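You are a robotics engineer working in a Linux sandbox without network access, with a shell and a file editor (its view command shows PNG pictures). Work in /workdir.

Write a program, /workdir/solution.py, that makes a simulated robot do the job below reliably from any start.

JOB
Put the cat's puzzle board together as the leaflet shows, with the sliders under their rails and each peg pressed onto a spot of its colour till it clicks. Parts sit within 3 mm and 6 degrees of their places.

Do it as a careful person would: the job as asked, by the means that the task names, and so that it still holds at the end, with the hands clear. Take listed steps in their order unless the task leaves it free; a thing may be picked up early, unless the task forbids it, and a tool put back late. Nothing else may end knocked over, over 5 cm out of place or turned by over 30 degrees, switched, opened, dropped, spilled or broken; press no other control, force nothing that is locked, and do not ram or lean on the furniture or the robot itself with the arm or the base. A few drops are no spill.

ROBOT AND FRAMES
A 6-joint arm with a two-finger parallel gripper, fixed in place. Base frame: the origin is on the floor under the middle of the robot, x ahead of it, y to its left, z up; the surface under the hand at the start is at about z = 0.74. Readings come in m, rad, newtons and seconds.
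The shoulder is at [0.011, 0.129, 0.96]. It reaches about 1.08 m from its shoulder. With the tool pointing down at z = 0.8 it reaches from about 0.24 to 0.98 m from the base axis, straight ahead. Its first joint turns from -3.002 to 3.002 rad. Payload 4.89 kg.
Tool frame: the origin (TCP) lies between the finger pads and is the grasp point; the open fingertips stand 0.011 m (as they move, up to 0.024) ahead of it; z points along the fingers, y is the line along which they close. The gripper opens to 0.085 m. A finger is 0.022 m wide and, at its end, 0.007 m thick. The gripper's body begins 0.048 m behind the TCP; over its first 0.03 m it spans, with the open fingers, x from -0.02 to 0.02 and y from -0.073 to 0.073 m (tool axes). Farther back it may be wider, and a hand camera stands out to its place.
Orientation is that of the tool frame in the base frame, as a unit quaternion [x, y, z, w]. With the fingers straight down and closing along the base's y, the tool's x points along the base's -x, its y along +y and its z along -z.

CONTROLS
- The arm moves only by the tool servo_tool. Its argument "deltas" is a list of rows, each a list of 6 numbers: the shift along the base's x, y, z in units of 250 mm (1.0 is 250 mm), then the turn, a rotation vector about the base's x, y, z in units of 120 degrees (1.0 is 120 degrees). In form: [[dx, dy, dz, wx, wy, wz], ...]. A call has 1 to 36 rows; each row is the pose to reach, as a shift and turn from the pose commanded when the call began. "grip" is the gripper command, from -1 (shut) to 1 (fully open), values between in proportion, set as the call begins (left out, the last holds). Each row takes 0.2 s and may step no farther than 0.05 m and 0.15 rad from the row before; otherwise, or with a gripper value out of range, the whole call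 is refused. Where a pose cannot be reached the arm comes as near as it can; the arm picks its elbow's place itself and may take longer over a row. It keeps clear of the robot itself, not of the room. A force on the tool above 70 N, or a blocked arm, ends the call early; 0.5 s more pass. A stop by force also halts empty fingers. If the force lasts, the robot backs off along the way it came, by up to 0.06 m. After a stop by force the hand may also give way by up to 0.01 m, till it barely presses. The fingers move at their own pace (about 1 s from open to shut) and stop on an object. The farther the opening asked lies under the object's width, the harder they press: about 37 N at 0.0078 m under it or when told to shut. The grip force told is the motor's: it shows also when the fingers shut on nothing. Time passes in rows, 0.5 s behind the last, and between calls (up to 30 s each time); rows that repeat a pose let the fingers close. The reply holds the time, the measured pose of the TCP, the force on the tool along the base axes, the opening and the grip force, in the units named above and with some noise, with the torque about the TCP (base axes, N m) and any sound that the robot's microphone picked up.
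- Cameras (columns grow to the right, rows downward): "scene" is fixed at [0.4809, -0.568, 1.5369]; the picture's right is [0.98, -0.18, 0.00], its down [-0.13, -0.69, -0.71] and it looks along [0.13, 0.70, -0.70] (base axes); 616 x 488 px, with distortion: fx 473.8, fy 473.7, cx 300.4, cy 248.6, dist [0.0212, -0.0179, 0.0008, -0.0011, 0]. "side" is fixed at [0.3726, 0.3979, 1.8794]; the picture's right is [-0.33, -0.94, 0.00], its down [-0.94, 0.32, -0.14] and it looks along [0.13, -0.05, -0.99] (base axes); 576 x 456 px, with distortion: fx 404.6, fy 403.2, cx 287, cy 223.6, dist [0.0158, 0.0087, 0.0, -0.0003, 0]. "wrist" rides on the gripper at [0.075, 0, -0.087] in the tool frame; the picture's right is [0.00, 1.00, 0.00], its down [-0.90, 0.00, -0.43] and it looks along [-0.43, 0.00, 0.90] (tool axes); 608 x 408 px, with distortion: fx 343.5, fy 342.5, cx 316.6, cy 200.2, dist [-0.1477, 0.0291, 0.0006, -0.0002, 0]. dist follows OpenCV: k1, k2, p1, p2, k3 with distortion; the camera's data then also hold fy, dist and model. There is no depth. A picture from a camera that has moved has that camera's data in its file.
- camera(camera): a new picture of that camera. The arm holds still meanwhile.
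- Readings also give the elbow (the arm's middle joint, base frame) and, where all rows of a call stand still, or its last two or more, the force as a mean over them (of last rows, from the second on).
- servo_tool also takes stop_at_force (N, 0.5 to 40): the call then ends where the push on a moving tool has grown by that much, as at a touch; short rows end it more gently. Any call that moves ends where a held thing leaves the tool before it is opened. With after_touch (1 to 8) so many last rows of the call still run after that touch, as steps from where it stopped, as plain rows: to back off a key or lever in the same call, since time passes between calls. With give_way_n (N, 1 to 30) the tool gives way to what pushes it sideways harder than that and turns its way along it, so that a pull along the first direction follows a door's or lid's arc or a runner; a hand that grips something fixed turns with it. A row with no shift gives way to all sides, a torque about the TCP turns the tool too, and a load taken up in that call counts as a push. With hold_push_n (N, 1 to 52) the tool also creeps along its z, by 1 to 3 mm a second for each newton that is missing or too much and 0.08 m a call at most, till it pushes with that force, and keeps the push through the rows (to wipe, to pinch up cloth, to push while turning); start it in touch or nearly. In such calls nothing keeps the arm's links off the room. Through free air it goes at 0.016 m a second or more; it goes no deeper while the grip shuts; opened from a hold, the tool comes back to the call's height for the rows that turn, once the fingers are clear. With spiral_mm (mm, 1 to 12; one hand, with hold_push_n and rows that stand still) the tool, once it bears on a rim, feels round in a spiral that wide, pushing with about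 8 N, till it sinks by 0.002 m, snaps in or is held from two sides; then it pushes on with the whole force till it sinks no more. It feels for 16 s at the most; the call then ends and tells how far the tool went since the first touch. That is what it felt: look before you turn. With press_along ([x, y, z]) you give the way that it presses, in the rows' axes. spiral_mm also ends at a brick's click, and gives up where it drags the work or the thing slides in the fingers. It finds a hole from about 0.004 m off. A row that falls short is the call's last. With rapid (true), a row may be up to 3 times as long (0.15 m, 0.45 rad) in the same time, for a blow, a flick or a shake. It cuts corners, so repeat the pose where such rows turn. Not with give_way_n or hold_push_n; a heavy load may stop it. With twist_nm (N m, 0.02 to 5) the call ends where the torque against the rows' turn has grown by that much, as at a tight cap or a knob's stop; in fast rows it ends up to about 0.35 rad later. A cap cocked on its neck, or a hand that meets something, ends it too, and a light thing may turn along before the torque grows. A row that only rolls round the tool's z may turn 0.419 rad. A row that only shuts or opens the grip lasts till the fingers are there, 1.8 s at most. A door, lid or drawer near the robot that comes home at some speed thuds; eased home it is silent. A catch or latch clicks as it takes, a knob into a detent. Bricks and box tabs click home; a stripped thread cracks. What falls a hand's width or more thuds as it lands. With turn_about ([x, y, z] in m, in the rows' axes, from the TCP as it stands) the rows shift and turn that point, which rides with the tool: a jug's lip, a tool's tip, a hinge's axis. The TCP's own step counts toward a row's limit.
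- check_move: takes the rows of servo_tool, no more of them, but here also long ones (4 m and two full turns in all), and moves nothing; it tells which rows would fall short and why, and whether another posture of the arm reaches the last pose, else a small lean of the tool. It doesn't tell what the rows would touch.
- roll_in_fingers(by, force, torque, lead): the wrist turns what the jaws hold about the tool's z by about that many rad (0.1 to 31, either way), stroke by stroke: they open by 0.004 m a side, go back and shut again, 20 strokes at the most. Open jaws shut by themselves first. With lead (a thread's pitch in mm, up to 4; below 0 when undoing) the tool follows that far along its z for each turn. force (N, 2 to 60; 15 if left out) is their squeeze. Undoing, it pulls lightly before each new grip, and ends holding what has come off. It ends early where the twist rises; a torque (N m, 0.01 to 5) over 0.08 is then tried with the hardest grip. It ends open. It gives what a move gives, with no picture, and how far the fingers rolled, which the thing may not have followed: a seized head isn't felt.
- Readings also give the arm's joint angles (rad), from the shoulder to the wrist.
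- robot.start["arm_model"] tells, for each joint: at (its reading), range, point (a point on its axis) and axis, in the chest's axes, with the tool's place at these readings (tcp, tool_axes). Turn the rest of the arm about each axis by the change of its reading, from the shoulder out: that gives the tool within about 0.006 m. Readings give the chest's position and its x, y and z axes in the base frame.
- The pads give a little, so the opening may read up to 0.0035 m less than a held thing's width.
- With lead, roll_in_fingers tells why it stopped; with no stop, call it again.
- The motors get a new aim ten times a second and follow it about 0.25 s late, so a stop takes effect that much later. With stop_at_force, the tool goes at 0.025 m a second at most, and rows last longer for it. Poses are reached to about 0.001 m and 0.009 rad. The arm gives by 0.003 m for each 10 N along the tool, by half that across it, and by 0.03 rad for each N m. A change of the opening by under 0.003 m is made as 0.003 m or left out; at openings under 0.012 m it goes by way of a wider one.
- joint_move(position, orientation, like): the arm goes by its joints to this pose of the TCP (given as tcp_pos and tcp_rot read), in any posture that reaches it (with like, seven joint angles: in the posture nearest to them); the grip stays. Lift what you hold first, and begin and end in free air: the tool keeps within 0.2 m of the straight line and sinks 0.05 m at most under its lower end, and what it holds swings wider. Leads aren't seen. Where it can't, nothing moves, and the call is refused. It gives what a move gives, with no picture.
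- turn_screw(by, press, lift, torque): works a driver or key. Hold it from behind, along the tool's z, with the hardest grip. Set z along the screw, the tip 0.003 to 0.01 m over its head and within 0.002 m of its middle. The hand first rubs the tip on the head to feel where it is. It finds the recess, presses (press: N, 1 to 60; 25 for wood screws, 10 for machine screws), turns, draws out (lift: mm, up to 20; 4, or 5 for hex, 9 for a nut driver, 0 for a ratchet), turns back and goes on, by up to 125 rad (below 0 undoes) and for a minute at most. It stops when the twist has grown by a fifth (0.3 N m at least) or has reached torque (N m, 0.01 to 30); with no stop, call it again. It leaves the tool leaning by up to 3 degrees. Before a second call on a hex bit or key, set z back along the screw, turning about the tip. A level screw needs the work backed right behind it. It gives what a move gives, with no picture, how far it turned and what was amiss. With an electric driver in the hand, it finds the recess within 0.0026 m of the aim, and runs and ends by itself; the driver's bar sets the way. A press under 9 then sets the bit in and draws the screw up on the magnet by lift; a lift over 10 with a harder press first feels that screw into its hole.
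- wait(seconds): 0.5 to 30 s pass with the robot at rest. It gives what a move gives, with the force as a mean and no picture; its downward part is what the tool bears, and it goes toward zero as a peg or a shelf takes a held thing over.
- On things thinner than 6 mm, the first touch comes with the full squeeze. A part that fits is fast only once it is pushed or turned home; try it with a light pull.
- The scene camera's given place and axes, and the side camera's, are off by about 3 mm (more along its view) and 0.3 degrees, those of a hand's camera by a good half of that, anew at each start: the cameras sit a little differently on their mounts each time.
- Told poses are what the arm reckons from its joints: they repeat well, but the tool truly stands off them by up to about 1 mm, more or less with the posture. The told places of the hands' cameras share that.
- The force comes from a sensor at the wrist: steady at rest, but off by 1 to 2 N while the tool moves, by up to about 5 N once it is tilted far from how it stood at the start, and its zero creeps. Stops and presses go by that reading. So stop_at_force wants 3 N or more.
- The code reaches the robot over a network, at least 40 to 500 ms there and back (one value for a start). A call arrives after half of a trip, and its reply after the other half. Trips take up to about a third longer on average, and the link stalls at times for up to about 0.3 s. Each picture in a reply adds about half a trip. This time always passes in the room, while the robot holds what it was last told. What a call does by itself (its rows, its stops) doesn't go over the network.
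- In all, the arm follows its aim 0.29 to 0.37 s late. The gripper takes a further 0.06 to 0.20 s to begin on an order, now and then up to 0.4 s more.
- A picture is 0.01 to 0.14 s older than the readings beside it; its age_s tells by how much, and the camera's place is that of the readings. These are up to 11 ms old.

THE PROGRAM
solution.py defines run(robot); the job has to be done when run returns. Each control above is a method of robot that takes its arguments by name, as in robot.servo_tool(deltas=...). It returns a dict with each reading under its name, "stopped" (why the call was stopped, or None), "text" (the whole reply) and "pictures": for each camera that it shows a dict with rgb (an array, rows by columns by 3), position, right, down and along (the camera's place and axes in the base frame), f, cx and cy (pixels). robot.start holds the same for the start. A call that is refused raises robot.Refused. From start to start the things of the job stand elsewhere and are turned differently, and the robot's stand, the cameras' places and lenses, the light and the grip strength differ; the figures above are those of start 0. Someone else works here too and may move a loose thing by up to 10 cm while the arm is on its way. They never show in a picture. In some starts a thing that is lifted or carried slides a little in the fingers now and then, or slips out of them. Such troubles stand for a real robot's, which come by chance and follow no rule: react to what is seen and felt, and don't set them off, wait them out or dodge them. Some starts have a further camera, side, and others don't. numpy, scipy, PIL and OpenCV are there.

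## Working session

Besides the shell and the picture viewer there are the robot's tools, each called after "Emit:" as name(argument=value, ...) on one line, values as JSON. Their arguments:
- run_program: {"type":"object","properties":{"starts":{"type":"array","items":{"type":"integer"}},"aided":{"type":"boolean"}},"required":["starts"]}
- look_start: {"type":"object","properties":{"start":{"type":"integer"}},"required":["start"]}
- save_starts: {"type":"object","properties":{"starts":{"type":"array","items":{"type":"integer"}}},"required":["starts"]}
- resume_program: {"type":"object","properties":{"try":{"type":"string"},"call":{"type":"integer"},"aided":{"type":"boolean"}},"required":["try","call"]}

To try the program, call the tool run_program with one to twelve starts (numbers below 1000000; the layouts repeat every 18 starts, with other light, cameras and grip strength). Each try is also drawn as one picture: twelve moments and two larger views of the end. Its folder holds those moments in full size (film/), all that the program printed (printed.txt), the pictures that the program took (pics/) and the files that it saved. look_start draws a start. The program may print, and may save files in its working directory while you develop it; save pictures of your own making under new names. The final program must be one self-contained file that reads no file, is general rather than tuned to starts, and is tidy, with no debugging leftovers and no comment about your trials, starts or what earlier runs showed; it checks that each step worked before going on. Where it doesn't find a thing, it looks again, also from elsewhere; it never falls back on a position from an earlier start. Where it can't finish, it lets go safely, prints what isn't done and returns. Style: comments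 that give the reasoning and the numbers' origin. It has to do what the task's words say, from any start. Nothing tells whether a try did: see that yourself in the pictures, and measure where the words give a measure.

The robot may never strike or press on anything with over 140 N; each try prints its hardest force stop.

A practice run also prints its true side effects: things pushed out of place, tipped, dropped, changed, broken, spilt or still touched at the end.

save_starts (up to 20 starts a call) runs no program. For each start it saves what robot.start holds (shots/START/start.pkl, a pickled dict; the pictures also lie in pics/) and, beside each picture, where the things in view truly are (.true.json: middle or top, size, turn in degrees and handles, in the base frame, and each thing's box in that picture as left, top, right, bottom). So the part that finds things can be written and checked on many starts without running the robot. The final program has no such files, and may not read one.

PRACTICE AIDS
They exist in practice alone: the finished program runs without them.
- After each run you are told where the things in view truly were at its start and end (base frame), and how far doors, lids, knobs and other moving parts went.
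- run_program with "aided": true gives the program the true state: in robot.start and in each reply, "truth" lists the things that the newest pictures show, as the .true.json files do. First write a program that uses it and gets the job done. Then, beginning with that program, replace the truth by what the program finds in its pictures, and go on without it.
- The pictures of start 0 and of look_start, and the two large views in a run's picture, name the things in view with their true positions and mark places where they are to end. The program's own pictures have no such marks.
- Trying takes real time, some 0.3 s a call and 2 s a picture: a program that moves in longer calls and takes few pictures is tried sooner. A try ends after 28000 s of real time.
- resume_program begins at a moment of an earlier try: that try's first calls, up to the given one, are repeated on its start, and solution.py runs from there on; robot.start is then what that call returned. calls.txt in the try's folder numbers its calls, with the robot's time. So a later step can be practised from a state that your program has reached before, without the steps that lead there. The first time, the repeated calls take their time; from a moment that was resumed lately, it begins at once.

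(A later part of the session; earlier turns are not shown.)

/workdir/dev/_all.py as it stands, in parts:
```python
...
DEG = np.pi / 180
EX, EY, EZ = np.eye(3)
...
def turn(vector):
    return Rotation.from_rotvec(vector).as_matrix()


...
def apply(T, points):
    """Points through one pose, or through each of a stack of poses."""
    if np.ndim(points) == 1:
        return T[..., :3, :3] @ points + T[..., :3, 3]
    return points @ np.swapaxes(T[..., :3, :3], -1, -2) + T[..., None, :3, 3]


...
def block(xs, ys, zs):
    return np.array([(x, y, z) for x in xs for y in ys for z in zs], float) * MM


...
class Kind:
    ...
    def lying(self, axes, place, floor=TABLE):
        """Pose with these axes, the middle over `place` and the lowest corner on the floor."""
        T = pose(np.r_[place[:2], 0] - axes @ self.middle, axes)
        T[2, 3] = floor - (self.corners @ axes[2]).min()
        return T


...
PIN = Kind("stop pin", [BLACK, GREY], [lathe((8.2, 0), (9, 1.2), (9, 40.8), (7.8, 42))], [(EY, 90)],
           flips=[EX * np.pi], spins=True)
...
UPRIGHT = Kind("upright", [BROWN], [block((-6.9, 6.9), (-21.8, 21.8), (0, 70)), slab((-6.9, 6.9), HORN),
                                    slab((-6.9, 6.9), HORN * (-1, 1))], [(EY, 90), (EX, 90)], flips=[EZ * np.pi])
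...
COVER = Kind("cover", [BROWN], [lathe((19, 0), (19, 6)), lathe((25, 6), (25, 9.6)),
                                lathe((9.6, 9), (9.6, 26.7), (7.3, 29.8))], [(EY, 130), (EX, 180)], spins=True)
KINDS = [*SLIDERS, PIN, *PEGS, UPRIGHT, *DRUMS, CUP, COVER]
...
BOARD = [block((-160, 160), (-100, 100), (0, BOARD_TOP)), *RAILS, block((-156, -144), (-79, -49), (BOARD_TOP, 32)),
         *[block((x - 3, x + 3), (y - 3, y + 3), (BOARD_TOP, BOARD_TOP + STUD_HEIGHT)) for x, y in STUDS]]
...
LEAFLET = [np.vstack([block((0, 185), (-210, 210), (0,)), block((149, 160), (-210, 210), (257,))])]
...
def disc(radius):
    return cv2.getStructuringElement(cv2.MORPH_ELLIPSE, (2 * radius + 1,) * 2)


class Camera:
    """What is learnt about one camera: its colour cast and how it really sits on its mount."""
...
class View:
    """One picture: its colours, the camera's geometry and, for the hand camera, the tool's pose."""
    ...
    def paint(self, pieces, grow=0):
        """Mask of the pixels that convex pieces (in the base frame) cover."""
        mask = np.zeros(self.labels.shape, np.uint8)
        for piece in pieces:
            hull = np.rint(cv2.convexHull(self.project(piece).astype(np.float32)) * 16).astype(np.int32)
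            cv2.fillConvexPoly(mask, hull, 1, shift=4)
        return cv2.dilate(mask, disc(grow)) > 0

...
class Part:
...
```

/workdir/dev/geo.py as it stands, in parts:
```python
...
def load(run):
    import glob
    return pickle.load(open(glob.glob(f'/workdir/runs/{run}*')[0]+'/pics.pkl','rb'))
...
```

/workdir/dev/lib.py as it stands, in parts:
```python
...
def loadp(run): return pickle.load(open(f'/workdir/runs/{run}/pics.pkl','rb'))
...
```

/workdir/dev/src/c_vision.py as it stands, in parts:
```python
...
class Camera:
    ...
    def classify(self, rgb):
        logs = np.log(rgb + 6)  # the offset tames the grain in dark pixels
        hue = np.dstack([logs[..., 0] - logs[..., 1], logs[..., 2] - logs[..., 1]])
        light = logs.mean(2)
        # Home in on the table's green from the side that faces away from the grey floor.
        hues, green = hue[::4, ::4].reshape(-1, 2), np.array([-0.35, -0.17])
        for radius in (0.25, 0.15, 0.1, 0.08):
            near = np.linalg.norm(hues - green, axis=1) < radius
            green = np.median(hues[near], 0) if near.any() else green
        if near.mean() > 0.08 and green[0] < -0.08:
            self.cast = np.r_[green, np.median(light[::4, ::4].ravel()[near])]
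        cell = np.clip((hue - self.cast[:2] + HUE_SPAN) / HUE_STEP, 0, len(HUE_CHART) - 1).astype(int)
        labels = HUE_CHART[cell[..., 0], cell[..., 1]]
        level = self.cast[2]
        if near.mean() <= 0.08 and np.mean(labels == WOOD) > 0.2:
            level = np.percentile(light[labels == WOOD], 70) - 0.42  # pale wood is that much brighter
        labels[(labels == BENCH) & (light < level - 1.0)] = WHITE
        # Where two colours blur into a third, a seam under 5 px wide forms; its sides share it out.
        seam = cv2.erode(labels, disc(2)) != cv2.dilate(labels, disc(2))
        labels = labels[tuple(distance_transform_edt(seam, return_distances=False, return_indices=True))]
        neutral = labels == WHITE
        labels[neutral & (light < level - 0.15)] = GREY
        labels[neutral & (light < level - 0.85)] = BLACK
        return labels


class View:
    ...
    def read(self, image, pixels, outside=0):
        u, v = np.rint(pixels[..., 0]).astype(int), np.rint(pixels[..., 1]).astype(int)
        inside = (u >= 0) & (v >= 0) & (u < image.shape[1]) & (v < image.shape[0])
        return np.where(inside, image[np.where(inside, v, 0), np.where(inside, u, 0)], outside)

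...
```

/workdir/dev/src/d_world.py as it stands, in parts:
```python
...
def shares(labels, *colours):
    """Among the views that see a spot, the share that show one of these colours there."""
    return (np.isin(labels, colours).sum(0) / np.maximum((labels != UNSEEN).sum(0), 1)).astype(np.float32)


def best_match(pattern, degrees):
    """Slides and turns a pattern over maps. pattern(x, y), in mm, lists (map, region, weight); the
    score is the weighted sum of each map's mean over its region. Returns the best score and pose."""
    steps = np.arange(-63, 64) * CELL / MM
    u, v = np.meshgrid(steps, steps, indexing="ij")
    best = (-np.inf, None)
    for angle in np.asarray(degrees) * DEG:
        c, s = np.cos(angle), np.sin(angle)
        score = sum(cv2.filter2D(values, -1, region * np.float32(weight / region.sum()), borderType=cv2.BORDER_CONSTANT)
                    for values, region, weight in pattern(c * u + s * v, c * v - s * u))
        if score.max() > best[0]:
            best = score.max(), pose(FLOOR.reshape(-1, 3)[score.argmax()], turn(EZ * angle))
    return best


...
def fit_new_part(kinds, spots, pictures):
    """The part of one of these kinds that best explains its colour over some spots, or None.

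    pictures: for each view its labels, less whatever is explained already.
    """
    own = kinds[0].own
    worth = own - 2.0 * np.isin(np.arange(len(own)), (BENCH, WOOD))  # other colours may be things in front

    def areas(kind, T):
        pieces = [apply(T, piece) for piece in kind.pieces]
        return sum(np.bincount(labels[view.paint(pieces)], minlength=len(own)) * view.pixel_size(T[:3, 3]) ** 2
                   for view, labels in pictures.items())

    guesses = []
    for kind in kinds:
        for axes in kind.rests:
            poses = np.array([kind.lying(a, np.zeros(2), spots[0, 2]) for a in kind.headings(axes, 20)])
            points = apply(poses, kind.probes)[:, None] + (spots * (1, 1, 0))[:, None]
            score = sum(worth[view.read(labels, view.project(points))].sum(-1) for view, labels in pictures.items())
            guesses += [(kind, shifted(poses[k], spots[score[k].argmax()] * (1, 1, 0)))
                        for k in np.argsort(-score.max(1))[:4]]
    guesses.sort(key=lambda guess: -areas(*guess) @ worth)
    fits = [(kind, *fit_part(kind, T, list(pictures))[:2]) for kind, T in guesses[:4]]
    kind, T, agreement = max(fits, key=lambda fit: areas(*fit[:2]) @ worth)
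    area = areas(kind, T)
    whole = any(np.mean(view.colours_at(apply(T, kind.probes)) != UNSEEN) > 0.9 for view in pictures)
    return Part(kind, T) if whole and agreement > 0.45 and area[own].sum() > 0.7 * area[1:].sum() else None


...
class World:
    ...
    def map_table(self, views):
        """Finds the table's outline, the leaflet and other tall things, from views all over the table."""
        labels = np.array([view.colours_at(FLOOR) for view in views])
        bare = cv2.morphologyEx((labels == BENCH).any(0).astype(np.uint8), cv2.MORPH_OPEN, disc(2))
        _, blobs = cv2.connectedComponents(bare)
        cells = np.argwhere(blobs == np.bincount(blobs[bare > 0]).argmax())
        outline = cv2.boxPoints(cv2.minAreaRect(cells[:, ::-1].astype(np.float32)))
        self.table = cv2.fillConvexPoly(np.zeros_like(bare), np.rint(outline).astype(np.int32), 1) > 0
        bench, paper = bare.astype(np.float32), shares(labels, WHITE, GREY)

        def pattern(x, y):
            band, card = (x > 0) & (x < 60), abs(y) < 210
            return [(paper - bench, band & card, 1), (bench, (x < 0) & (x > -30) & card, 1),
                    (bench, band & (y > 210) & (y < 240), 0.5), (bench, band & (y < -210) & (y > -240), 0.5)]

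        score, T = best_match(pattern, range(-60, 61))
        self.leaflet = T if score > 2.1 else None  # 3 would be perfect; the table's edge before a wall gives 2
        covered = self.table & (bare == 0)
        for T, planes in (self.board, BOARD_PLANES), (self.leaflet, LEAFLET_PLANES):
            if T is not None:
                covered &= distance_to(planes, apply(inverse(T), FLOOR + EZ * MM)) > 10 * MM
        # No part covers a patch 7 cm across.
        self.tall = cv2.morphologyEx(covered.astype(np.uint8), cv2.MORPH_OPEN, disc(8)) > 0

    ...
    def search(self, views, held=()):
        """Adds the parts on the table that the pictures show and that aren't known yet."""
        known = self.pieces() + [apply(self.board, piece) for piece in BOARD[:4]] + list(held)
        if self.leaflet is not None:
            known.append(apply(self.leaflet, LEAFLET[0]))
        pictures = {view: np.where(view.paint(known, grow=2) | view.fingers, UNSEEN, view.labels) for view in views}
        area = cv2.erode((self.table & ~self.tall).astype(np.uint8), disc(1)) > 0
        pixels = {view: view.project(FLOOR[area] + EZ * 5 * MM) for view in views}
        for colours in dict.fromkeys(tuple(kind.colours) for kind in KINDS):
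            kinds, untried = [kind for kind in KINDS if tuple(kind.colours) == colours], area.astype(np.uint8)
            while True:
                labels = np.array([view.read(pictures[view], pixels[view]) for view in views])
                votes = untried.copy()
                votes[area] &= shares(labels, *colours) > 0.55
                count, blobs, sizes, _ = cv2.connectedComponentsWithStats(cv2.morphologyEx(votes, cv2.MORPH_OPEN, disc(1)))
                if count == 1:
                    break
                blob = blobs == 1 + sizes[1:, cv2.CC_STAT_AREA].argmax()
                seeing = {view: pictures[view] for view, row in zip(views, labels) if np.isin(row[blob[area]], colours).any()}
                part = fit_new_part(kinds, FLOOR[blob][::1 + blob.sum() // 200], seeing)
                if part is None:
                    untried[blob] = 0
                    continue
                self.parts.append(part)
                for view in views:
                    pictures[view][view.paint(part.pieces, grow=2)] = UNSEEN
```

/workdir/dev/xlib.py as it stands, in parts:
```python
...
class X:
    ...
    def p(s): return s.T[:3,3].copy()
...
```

View /workdir/dev/v/q.png

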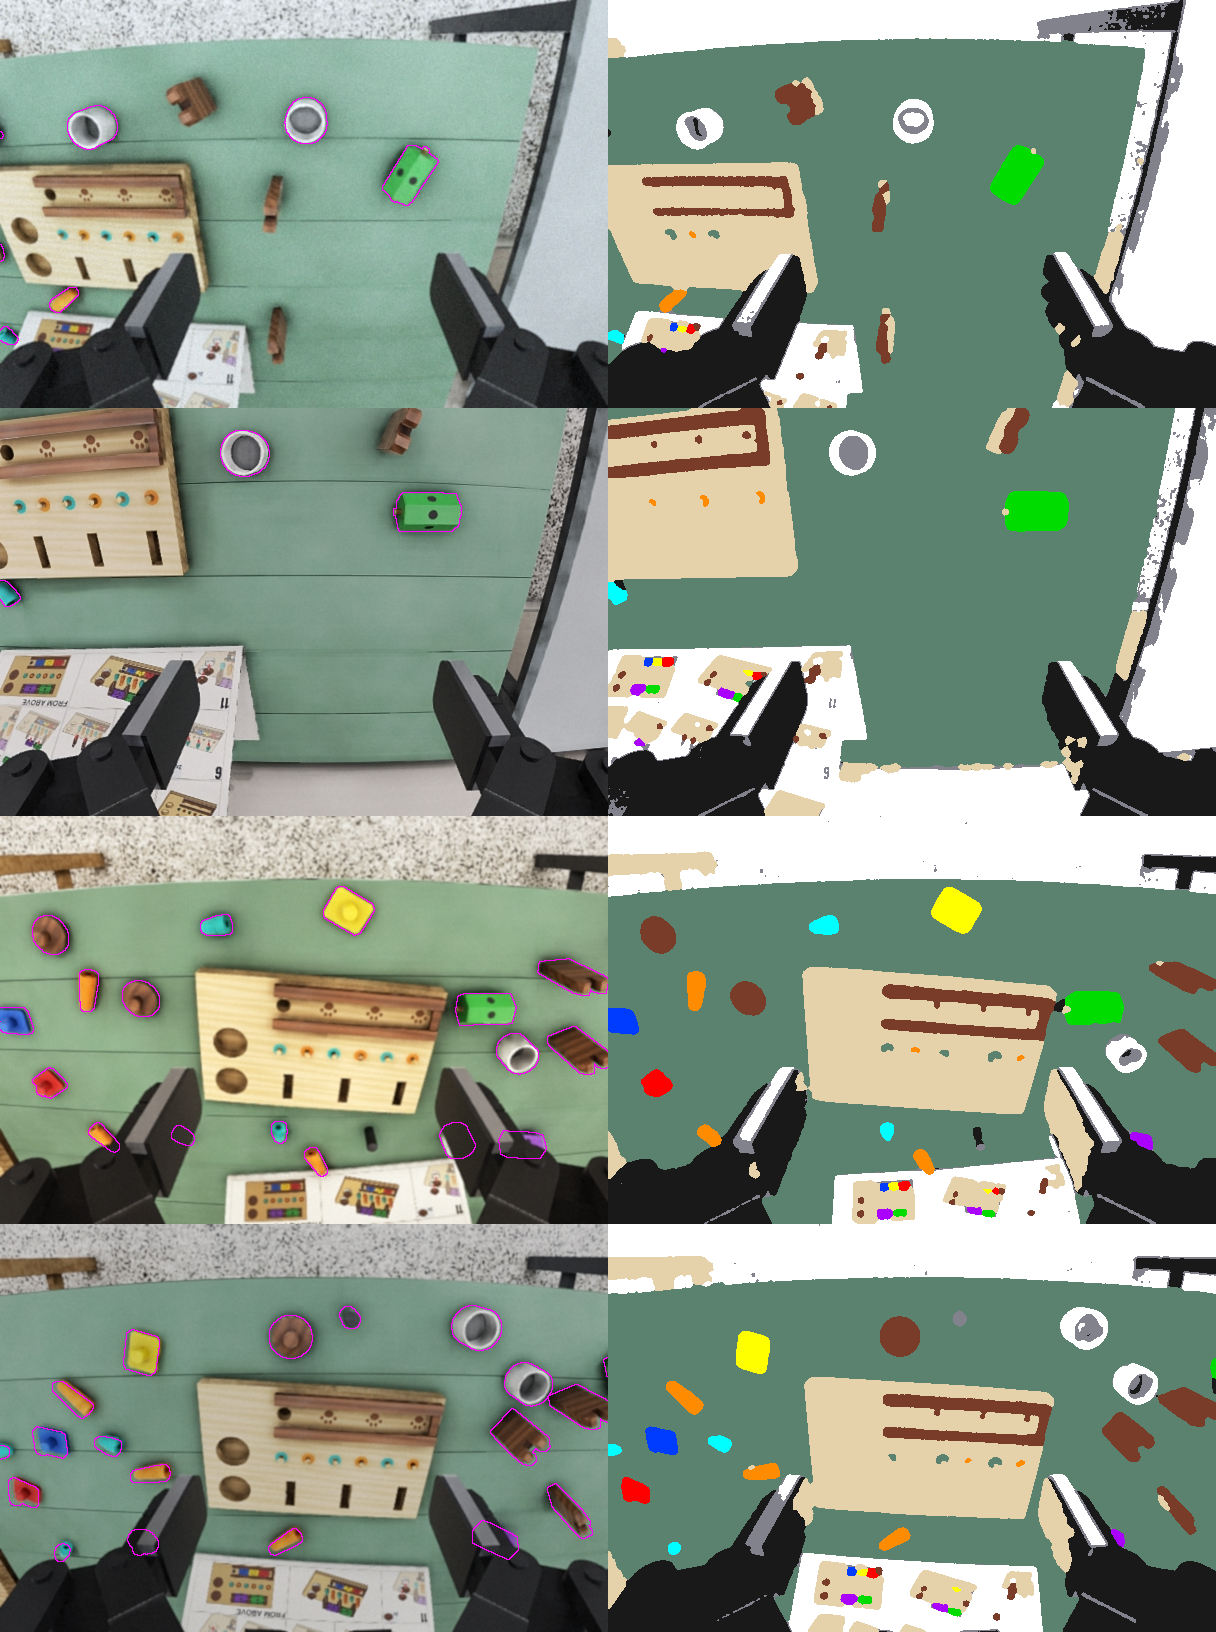

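```bash
cd /workdir/dev && cat > t0.py <<'E'
from lib import *
for s in (2,4,5,6,7,9,10,12,13,14,16,17):
    P=loadp(f'006_start{s}')
    cam=Camera();R={'upright':[],'stop pin':[],'cover':[],'bench':[],'wood':[]}
    w=pickle.load(open(f'world{s}.pkl','rb'))
    truth={ (t['name'],tuple(t['centre'])):t for c in P for t in (c.get('truth') or [])}.values()
    for c in P[3:]:
        v=View(c,cam,c['opening']);lg=np.log(v.rgb+6);f=np.dstack([lg[...,0]-lg[...,1],lg[...,2]-lg[...,1],lg.mean(2)])-cam.cast
        allp=[Part(KINDS[i],T) for i,T in w['parts']]
        for t in truth:
            for k in (UPRIGHT,PIN,COVER):
                if k.name in t['name']:
                    T=k.lying(turn(EZ*t['yaw']*DEG),np.array(t['centre']))
                    m=cv2.erode(v.paint(Part(k,T).pieces).astype(np.uint8),disc(2))>0
                    m&=~v.fingers&~v.paint([x for p in allp if p.kind is not k for x in p.pieces]+[apply(w['board'],BOARD[0])],2)
                    R[k.name].append(f[m])
                    allp.append(Part(k,T))
        cov=v.paint([x for p in allp for x in p.pieces],3)|v.fingers
        b=v.paint([apply(w['board'],BOARD[0])],3)
        near=v.paint([apply(w['board'],block((-250,250),(-150,150),(0,)))])&~v.paint([apply(w['leaflet'],LEAFLET[0])],3)
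        R['bench'].append(f[near&~cov&~b&np.isin(v.labels,(BENCH,BLACK))])
        R['wood'].append(f[v.paint([apply(w['board'],block((65,155),(-95,-30),(24,)))])&~cov])
    R={k:np.vstack(x) for k,x in R.items()}
    pc=lambda a,q=(1,10,50,90,99):np.percentile(a,q).round(2)
    print(s,'pin rg',pc(R['stop pin'][:,0],(5,50,95)),'L',pc(R['stop pin'][:,2],(5,50,95)),'| upr rg',pc(R['upright'][:,0],(2,50)),'bg',pc(R['upright'][:,1],(2,50)),'L',pc(R['upright'][R['upright'][:,0]<0.5][:,2],(50,90,99)),'| bench L',pc(R['bench'][:,2],(.1,1,50)),'rg',pc(R['bench'][R['bench'][:,2]<-.4][:,0],(50,95)),'wood L',pc(R['wood'][:,2],(1,50)))
E
python t0.py
```

```text
2 pin rg [-0.06  0.07  0.27] L [-1.93 -1.53 -0.62] | upr rg [0.3  0.62] bg [-0.29 -0.19] L [-0.56 -0.19 -0.02] | bench L [-1.05 -0.71 -0.04] rg [0.   0.05] wood L [0.27 0.44]
4 pin rg [-0.04  0.06  0.25] L [-1.78 -1.37 -0.32] | upr rg [0.32 0.63] bg [-0.33 -0.16] L [-0.41 -0.04  0.06] | bench L [-0.85 -0.63 -0.1 ] rg [0.01 0.09] wood L [0.28 0.47]
5 pin rg [-0.1   0.06  0.21] L [-1.85 -0.96 -0.16] | upr rg [0.24 0.56] bg [-0.29 -0.13] L [-0.51 -0.09  0.03] | bench L [-0.99 -0.63 -0.03] rg [-0.    0.08] wood L [0.21 0.34]
6 pin rg [-0.06  0.09  0.22] L [-1.74 -1.19 -0.41] | upr rg [0.29 0.57] bg [-0.33 -0.21] L [-0.49 -0.08 -0.02] | bench L [-0.99 -0.65 -0.07] rg [-0.01  0.07] wood L [0.2  0.31]
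7 pin rg [-0.1   0.05  0.23] L [-1.82 -1.1  -0.4 ] | upr rg [0.32 0.6 ] bg [-0.31 -0.18] L [-0.6  -0.32 -0.06] | bench L [-0.86 -0.59 -0.05] rg [0.01 0.07] wood L [0.2  0.34]
9 pin rg [-0.08  0.07  0.24] L [-1.85 -1.28 -0.29] | upr rg [0.31 0.6 ] bg [-0.33 -0.17] L [-0.69 -0.29  0.02] | bench L [-1.21 -0.79 -0.06] rg [0.01 0.07] wood L [0.16 0.39]
10 pin rg [0.   0.15 0.26] L [-1.96 -1.24 -0.46] | upr rg [0.12 0.63] bg [-0.32 -0.17] L [-0.48 -0.05  0.54] | bench L [-1.42 -0.81 -0.1 ] rg [0.02 0.11] wood L [0.12 0.43]
12 pin rg [0.   0.13 0.26] L [-1.81 -1.28 -0.57] | upr rg [0.25 0.6 ] bg [-0.32 -0.16] L [-0.5  -0.19 -0.08] | bench L [-1.1  -0.66 -0.05] rg [0.01 0.08] wood L [0.19 0.37]
13 pin rg [-0.04  0.13  0.27] L [-1.86 -1.01 -0.31] | upr rg [0.17 0.65] bg [-0.32 -0.17] L [-0.47 -0.12 -0.  ] | bench L [-0.85 -0.61 -0.04] rg [0.02 0.11] wood L [0.23 0.5 ]
14 pin rg [-0.12  0.05  0.22] L [-1.91 -1.31 -0.4 ] | upr rg [0.19 0.54] bg [-0.35 -0.17] L [-0.51 -0.12 -0.01] | bench L [-0.95 -0.64 -0.05] rg [-0.01  0.06] wood L [0.16 0.33]
16 pin rg [-0.06  0.08  0.26] L [-1.91 -1.4  -0.45] | upr rg [0.08 0.6 ] bg [-0.32 -0.16] L [-0.43 -0.04  0.07] | bench L [-1.61 -0.71 -0.06] rg [0.02 0.15] wood L [0.2  0.43]
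17 pin rg [-0.03  0.11  0.27] L [-1.92 -1.48 -0.56] | upr rg [0.16 0.64] bg [-0.31 -0.17] L [-0.43 -0.11  0.05] | bench L [-1.24 -0.71 -0.04] rg [0.01 0.07] wood L [0.28 0.48]
```

```bash
cd /workdir/dev && python - <<'E'
p='/workdir/dev/src/c_vision.py'
s=open(p).read()
s=s.replace('''        labels[(labels == BENCH) & (light < level - 1.0)] = WHITE
''','''        # Dark faces take on the table's green by reflection: black looks like it, and brown like wood.
        labels[(labels == BENCH) & (light < level - 0.85)] = WHITE
        labels[(labels == WOOD) & (light < level - 0.25)] = BROWN
''')
open(p,'w').write(s)
p='/workdir/dev/src/d_world.py'
s=open(p).read()
s=s.replace('''        _, blobs = cv2.connectedComponents(bare)
        cells = np.argwhere(blobs == np.bincount(blobs[bare > 0]).argmax())
        outline = cv2.boxPoints(cv2.minAreaRect(cells[:, ::-1].astype(np.float32)))
        self.table = cv2.fillConvexPoly(np.zeros_like(bare), np.rint(outline).astype(np.int32), 1) > 0
''','''        cells = np.argwhere(largest_blob(shares(labels, BENCH) > 0.6))[:, ::-1].astype(np.int32)
        self.table = cv2.fillConvexPoly(np.zeros_like(bare), cv2.convexHull(cells), 1) > 0
        frame = cv2.fillConvexPoly(np.zeros_like(bare), np.int32(cv2.boxPoints(cv2.minAreaRect(cells))), 1) > 0
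''')
s=s.replace("covered = self.table & (bare == 0)","covered = frame & (bare == 0)")
s=s.replace('''def best_match(''','''def largest_blob(mask):
    """The largest patch in a map, not counting what is thinner than three cells."""
    _, blobs = cv2.connectedComponents(cv2.morphologyEx(mask.astype(np.uint8), cv2.MORPH_OPEN, disc(1)))
    return blobs == 1 + np.bincount(blobs.ravel(), minlength=2)[1:].argmax()


def best_match(''')
s=s.replace('''                count, blobs, sizes, _ = cv2.connectedComponentsWithStats(cv2.morphologyEx(votes, cv2.MORPH_OPEN, disc(1)))
                if count == 1:
                    break
                blob = blobs == 1 + sizes[1:, cv2.CC_STAT_AREA].argmax()
''','''                blob = largest_blob(votes)
                if not blob.any():
                    break
''')
s=s.replace('''    return Part(kind, T) if whole''','''    if DEBUG: print(kind.name, T[:3,3].round(3), T[2,2].round(2), whole, round(agreement,2), round(area[own].sum()/area[1:].sum(),2), len(pictures))
    return Part(kind, T) if whole''')
s+="\nDEBUG=False\n"
open(p,'w').write(s)
E
sed -i 's/^  W={}/  W={};import _all,os;_all.DEBUG=bool(os.environ.get("D"))/' t1.py
D=1 python t1.py 2 4 5 6 7 9 > /tmp/a.txt & D=1 python t1.py 10 12 13 14 16 17 > /tmp/b.txt; wait; cat /tmp/a.txt /tmp/b.txt | grep -v mount | awk '/rough|times|board/ {print; next} {n=NF; if ($(n-2)<0.7 || $(n-1)<0.85 || $(n-3)=="False") print}'
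```

```text
2 rough [-4. -4.] 3.0
stop pin [ 0.929 -0.216  0.74 ] 1.0 True 1.0 0.82 5
stop pin [0.665 0.464 0.749] 0.0 True 0.17 0.46 3
stop pin [0.934 0.464 0.749] 0.0 True 0.12 0.39 4
cover [ 1.314 -0.353  0.77 ] -1.0 True 0.21 0.34 1
cover [1.312 0.447 0.765] -0.64 True 0.28 0.4 1
cover [1.296 0.169 0.74 ] 1.0 True 0.37 0.45 1
cover [1.313 0.521 0.765] -0.64 True 0.23 0.29 1
  times [2.4 2.2 0.3 3.3 3.2] 19 [] [ 1.078 -0.022]
   ['board d=[-0.3  0.2 -0.5] yaw -91.03/-91.0']
4 rough [-4.  4.] 0.0
stop pin [0.629 0.227 0.749] 0.0 True 0.24 0.62 3
stop pin [0.592 0.052 0.74 ] 1.0 True 0.16 0.58 5
upright [1.167 0.091 0.762] 0.0 True 0.3 0.26 2
cover [1.167 0.083 0.765] -0.64 True 0.23 0.37 1
upright [1.167 0.222 0.762] 0.0 True 0.33 0.21 1
cover [ 1.159 -0.041  0.765] -0.64 True 0.19 0.42 1
cover [1.165 0.241 0.77 ] -1.0 True 0.21 0.23 1
cover [1.164 0.373 0.77 ] -1.0 True 0.2 0.16 1
cover [1.166 0.348 0.77 ] -1.0 True 0.17 0.16 1
cup [ 0.543 -0.841  0.763] 0.0 True 0.28 0.25 1
cup [ 0.63  -0.831  0.763] 0.0 True 0.06 0.18 2
cup [ 0.851 -0.814  0.763] 0.0 True 0.0 0.06 1
cup [ 0.593 -0.84   0.763] 0.0 True 0.23 0.22 2
cup [1.062 0.428 0.763] 0.0 False 0.39 0.2 1
  times [2.5 2.2 0.3 3.2 3.4] 19 [] [ 0.898 -0.218]
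   ['board d=[ 0.7 -0.5 -0.5] yaw -173.11/-173.0']
5 rough [0. 0.] 3.0
stop pin [1.31  0.349 0.749] 0.0 True 0.59 0.84 1
stop pin [1.311 0.436 0.749] 0.0 True 0.6 0.77 1
stop pin [1.312 0.623 0.749] 0.0 False 0.64 0.67 1
stop pin [0.634 0.209 0.74 ] 1.0 True 0.96 0.78 6
stop pin [0.719 0.457 0.74 ] 1.0 True 0.25 0.58 5
stop pin [0.623 0.354 0.749] 0.0 True 0.24 0.65 2
stop pin [0.639 0.364 0.74 ] 1.0 True 0.25 0.74 3
cover [ 1.323 -0.064  0.765] -0.64 True 0.45 0.73 1
cover [ 1.31  -0.258  0.77 ] -1.0 True 0.11 0.22 1
cup [1.304 0.594 0.763] 0.0 False 0.5 0.51 1
cup [ 0.888 -0.489  0.763] 0.0 True 0.23 0.33 1
cup [ 0.931 -0.482  0.763] 0.0 True 0.08 0.33 1
  times [2.5 2.1 0.3 3.2 3.6] 21 [('stop pin', 3)] [1.054 0.162]
   ['board d=[ 0.1  0.2 -0.5] yaw -93.79/-94.0']
6 rough [-4.  4.] 0.0
stop pin [0.575 0.264 0.74 ] 1.0 True 0.25 0.54 3
stop pin [ 0.665 -0.153  0.74 ] 1.0 True 0.92 0.8 6
stop pin [1.226 0.411 0.749] 0.0 True 0.23 0.19 1
stop pin [0.704 0.304 0.74 ] 1.0 True 0.17 0.66 5
stop pin [ 0.868 -0.077  0.749] 0.0 True 0.09 0.37 5
cover [ 1.204 -0.178  0.77 ] -1.0 True 0.2 0.65 1
cover [ 1.213 -0.304  0.77 ] -1.0 True 0.25 0.19 1
cover [1.227 0.281 0.765] -0.64 True 0.23 0.19 1
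cover [1.218 0.47  0.77 ] -1.0 True 0.0 0.11 1
cover [1.225 0.33  0.765] -0.64 True 0.2 0.12 1
cup [1.22  0.388 0.763] 0.0 True 0.1 1.0 1
  times [2.6 2.3 0.2 3.6 3. ] 19 [] [0.966 0.062]
   ['board d=[ 0.5 -1.3 -0.5] yaw -90.03/-90.0']
7 rough [0. 4.] 3.0
stop pin [0.691 0.042 0.74 ] 1.0 True 0.95 0.82 7
stop pin [0.687 0.435 0.749] 0.0 True 0.2 0.53 2
stop pin [0.676 0.329 0.749] 0.0 True 0.28 0.59 2
upright [1.317 0.217 0.762] 0.0 True 0.32 0.2 1
cover [1.325 0.422 0.765] -0.64 True 0.0 0.15 1
upright [ 1.061 -0.636  0.762] 0.0 False 0.77 0.83 1
cover [1.318 0.486 0.77 ] -1.0 True 0.0 0.06 1
cover [ 1.135 -0.62   0.765] -0.64 False 0.55 0.9 1
  times [2.8 2.3 0.8 3.5 3.2] 19 [] [ 1.058 -0.018]
   ['board d=[ 0.6 -0.5 -0.5] yaw -89.11/-89.0']
9 rough [8. 0.] 0.0
stop pin [0.971 0.361 0.749] 0.0 True 0.27 0.63 5
stop pin [0.637 0.163 0.74 ] 1.0 True 0.99 0.83 5
stop pin [0.69  0.22  0.749] 0.0 True 0.25 0.61 3
stop pin [0.973 0.111 0.749] 0.0 True 0.13 0.35 6
  times [2.8 2.7 0.2 3.3 3.7] 19 [] [1.034 0.13 ]
   ['board d=[ 0.1 -0.9 -0.5] yaw -89.13/-89.0']
10 rough [ 4. -8.] 3.0
stop pin [1.135 0.613 0.749] 0.0 False 0.82 0.86 1
stop pin [0.629 0.185 0.749] 0.0 True 0.2 0.64 3
stop pin [1.259 0.35  0.749] 0.0 True 0.27 0.32 1
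stop pin [ 0.819 -0.201  0.74 ] 1.0 True 0.83 0.69 7
stop pin [0.622 0.355 0.74 ] 1.0 True 0.34 0.68 2
stop pin [1.257 0.577 0.74 ] 1.0 False 0.62 0.96 1
stop pin [1.275 0.39  0.749] 0.0 True 0.27 0.32 1
stop pin [1.056 0.577 0.749] 0.0 False 0.67 0.78 1
stop pin [1.067 0.582 0.74 ] 1.0 False 0.64 0.81 1
stop pin [1.274 0.298 0.74 ] 1.0 True 0.0 0.1 1
stop pin [1.092 0.594 0.74 ] 1.0 False 0.85 0.82 1
teal peg [0.585 0.017 0.753] -0.17 True 0.9 0.84 5
cover [1.263 0.192 0.765] -0.64 True 0.1 0.54 1
cover [ 1.265 -0.327  0.765] -0.64 True 0.24 0.5 1
cover [1.264 0.5   0.77 ] -1.0 True 0.25 0.31 1
cup [1.26  0.357 0.763] 0.0 True 0.13 0.94 1
cup [1.277 0.303 0.763] 0.0 True 0.21 0.96 1
  times [2.5 2.3 0.2 3.1 3.4] 18 [('stop pin', 0)] [ 0.99  -0.022]
   ['board d=[ 0.2  0.5 -0.5] yaw -90.04/-90.0', 'MISSING stop pin']
12 rough [4. 0.] 0.0
stop pin [0.928 0.024 0.74 ] 1.0 True 1.0 0.74 6
stop pin [0.688 0.142 0.749] 0.0 True 0.1 0.34 5
stop pin [0.776 0.237 0.74 ] 1.0 True 0.16 0.63 4
teal peg [ 0.927 -0.298  0.753] -0.17 True 0.89 0.83 5
  times [2.5 2.3 0.9 3.2 2.9] 19 [] [ 1.022 -0.018]
   ['board d=[-1.2 -0.3 -0.5] yaw -95.03/-95.0']
13 rough [-4.  0.] 0.0
stop pin [0.799 0.262 0.749] 0.0 True 0.16 0.46 5
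stop pin [0.738 0.414 0.749] 0.0 True 0.29 0.55 2
upright [1.266 0.35  0.762] 0.0 True 0.33 0.27 1
cover [1.261 0.23  0.77 ] -1.0 True 0.1 0.25 1
upright [1.28  0.126 0.74 ] 1.0 False 0.34 0.92 1
upright [ 1.249 -0.548  0.762] 0.0 True 0.21 0.49 1
upright [ 1.266 -0.507  0.762] 0.0 True 0.3 0.28 1
cover [ 1.264 -0.294  0.765] -0.64 True 0.28 0.7 1
cover [0.923 0.591 0.77 ] -1.0 True 0.31 0.43 1
cover [ 0.984 -0.684  0.765] -0.64 False 0.62 0.97 1
upright [1.267 0.388 0.762] 0.0 True 0.32 0.28 1
upright [1.267 0.501 0.762] 0.0 True 0.33 0.28 1
cup [0.513 0.34  0.776] -1.0 True 0.09 0.96 1
  times [2.4 2.2 0.3 3.1 3.3] 19 [] [ 0.99 -0.07]
   ['board d=[ 0.7  0.5 -0.5] yaw 84.19/84.0']
14 rough [ 0. -8.] 0.0
stop pin [ 0.821 -0.132  0.74 ] 1.0 True 0.98 0.77 6
stop pin [0.702 0.409 0.749] 0.0 True 0.2 0.54 3
stop pin [1.306 0.392 0.749] 0.0 True 0.14 0.15 1
teal peg [ 0.881 -0.214  0.753] -0.17 True 0.96 0.84 6
upright [1.005 0.336 0.762] 0.0 True 0.41 0.94 2
cover [1.311 0.251 0.765] -0.64 True 0.19 0.24 1
cover [ 1.325 -0.372  0.765] -0.64 True 0.13 0.16 1
cup [1.311 0.387 0.763] 0.0 False 0.35 0.96 1
cup [1.316 0.429 0.763] 0.0 False 0.39 0.96 1
  times [2.7 2.5 0.5 3.2 3. ] 19 [] [1.03 0.07]
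   ['board d=[-0.3 -0.8 -0.5] yaw -90.67/-91.0']
16 rough [-4.  0.] 0.0
stop pin [0.629 0.243 0.74 ] 1.0 True 0.16 0.7 3
stop pin [ 0.867 -0.342  0.74 ] 1.0 True 0.99 0.79 4
stop pin [ 1.036 -0.574  0.74 ] 1.0 False 0.7 0.81 1
stop pin [0.77  0.323 0.749] 0.0 True 0.17 0.56 5
stop pin [1.265 0.301 0.74 ] 1.0 True 0.18 0.13 2
upright [ 1.264 -0.39   0.762] 0.0 True 0.35 0.34 1
cover [1.254 0.15  0.765] -0.64 True 0.26 0.39 1
upright [ 1.264 -0.46   0.762] 0.0 True 0.28 0.19 1
cover [1.274 0.376 0.765] -0.64 True 0.17 0.13 1
cover [1.266 0.41  0.77 ] -1.0 True 0.0 0.09 1
cover [ 1.262 -0.456  0.77 ] -1.0 True 0.16 0.23 1
cover [1.271 0.261 0.765] -0.64 True 0.0 0.1 1
cup [1.267 0.279 0.763] 0.0 True 0.08 0.99 2
  times [2.6 2.4 0.9 3.4 3.7] 19 [] [0.978 0.002]
   ['board d=[-1.  -0.5 -0.5] yaw 1.37/1.0']
17 rough [-4.  0.] 0.0
stop pin [1.178 0.021 0.749] 0.0 True 0.38 0.44 1
stop pin [ 0.743 -0.351  0.74 ] 1.0 True 0.99 0.83 5
stop pin [0.556 0.36  0.749] 0.0 True 0.18 0.65 3
stop pin [0.552 0.358 0.749] 0.0 True 0.21 0.6 3
stop pin [ 1.076 -0.596  0.749] 0.0 True 0.2 0.26 2
stop pin [0.567 0.249 0.749] 0.0 True 0.22 0.63 3
stop pin [0.55  0.297 0.749] 0.0 True 0.23 0.6 3
stop pin [0.544 0.284 0.749] 0.0 True 0.19 0.57 4
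stop pin [1.17  0.363 0.749] 0.0 True 0.0 0.15 1
orange peg [ 0.741 -0.434  0.752] -0.07 True 0.91 0.84 4
upright [ 1.165 -0.505  0.762] 0.0 True 0.33 0.31 1
cover [1.168 0.368 0.765] -0.64 True 0.32 0.53 1
cover [1.175 0.286 0.765] -0.64 True 0.32 0.46 1
upright [1.206 0.182 0.762] 0.0 True 0.27 0.7 2
cover [1.162 0.454 0.74 ] 1.0 True 0.0 0.28 1
cup [1.177 0.039 0.74 ] 1.0 True 0.18 0.78 1
cup [1.189 0.361 0.763] 0.0 True 0.31 0.62 1
  times [2.7 2.4 0.9 3.4 3.5] 19 [] [ 0.898 -0.174]
   ['board d=[ 0.6  0.9 -0.5] yaw -99.77/-100.0']
```

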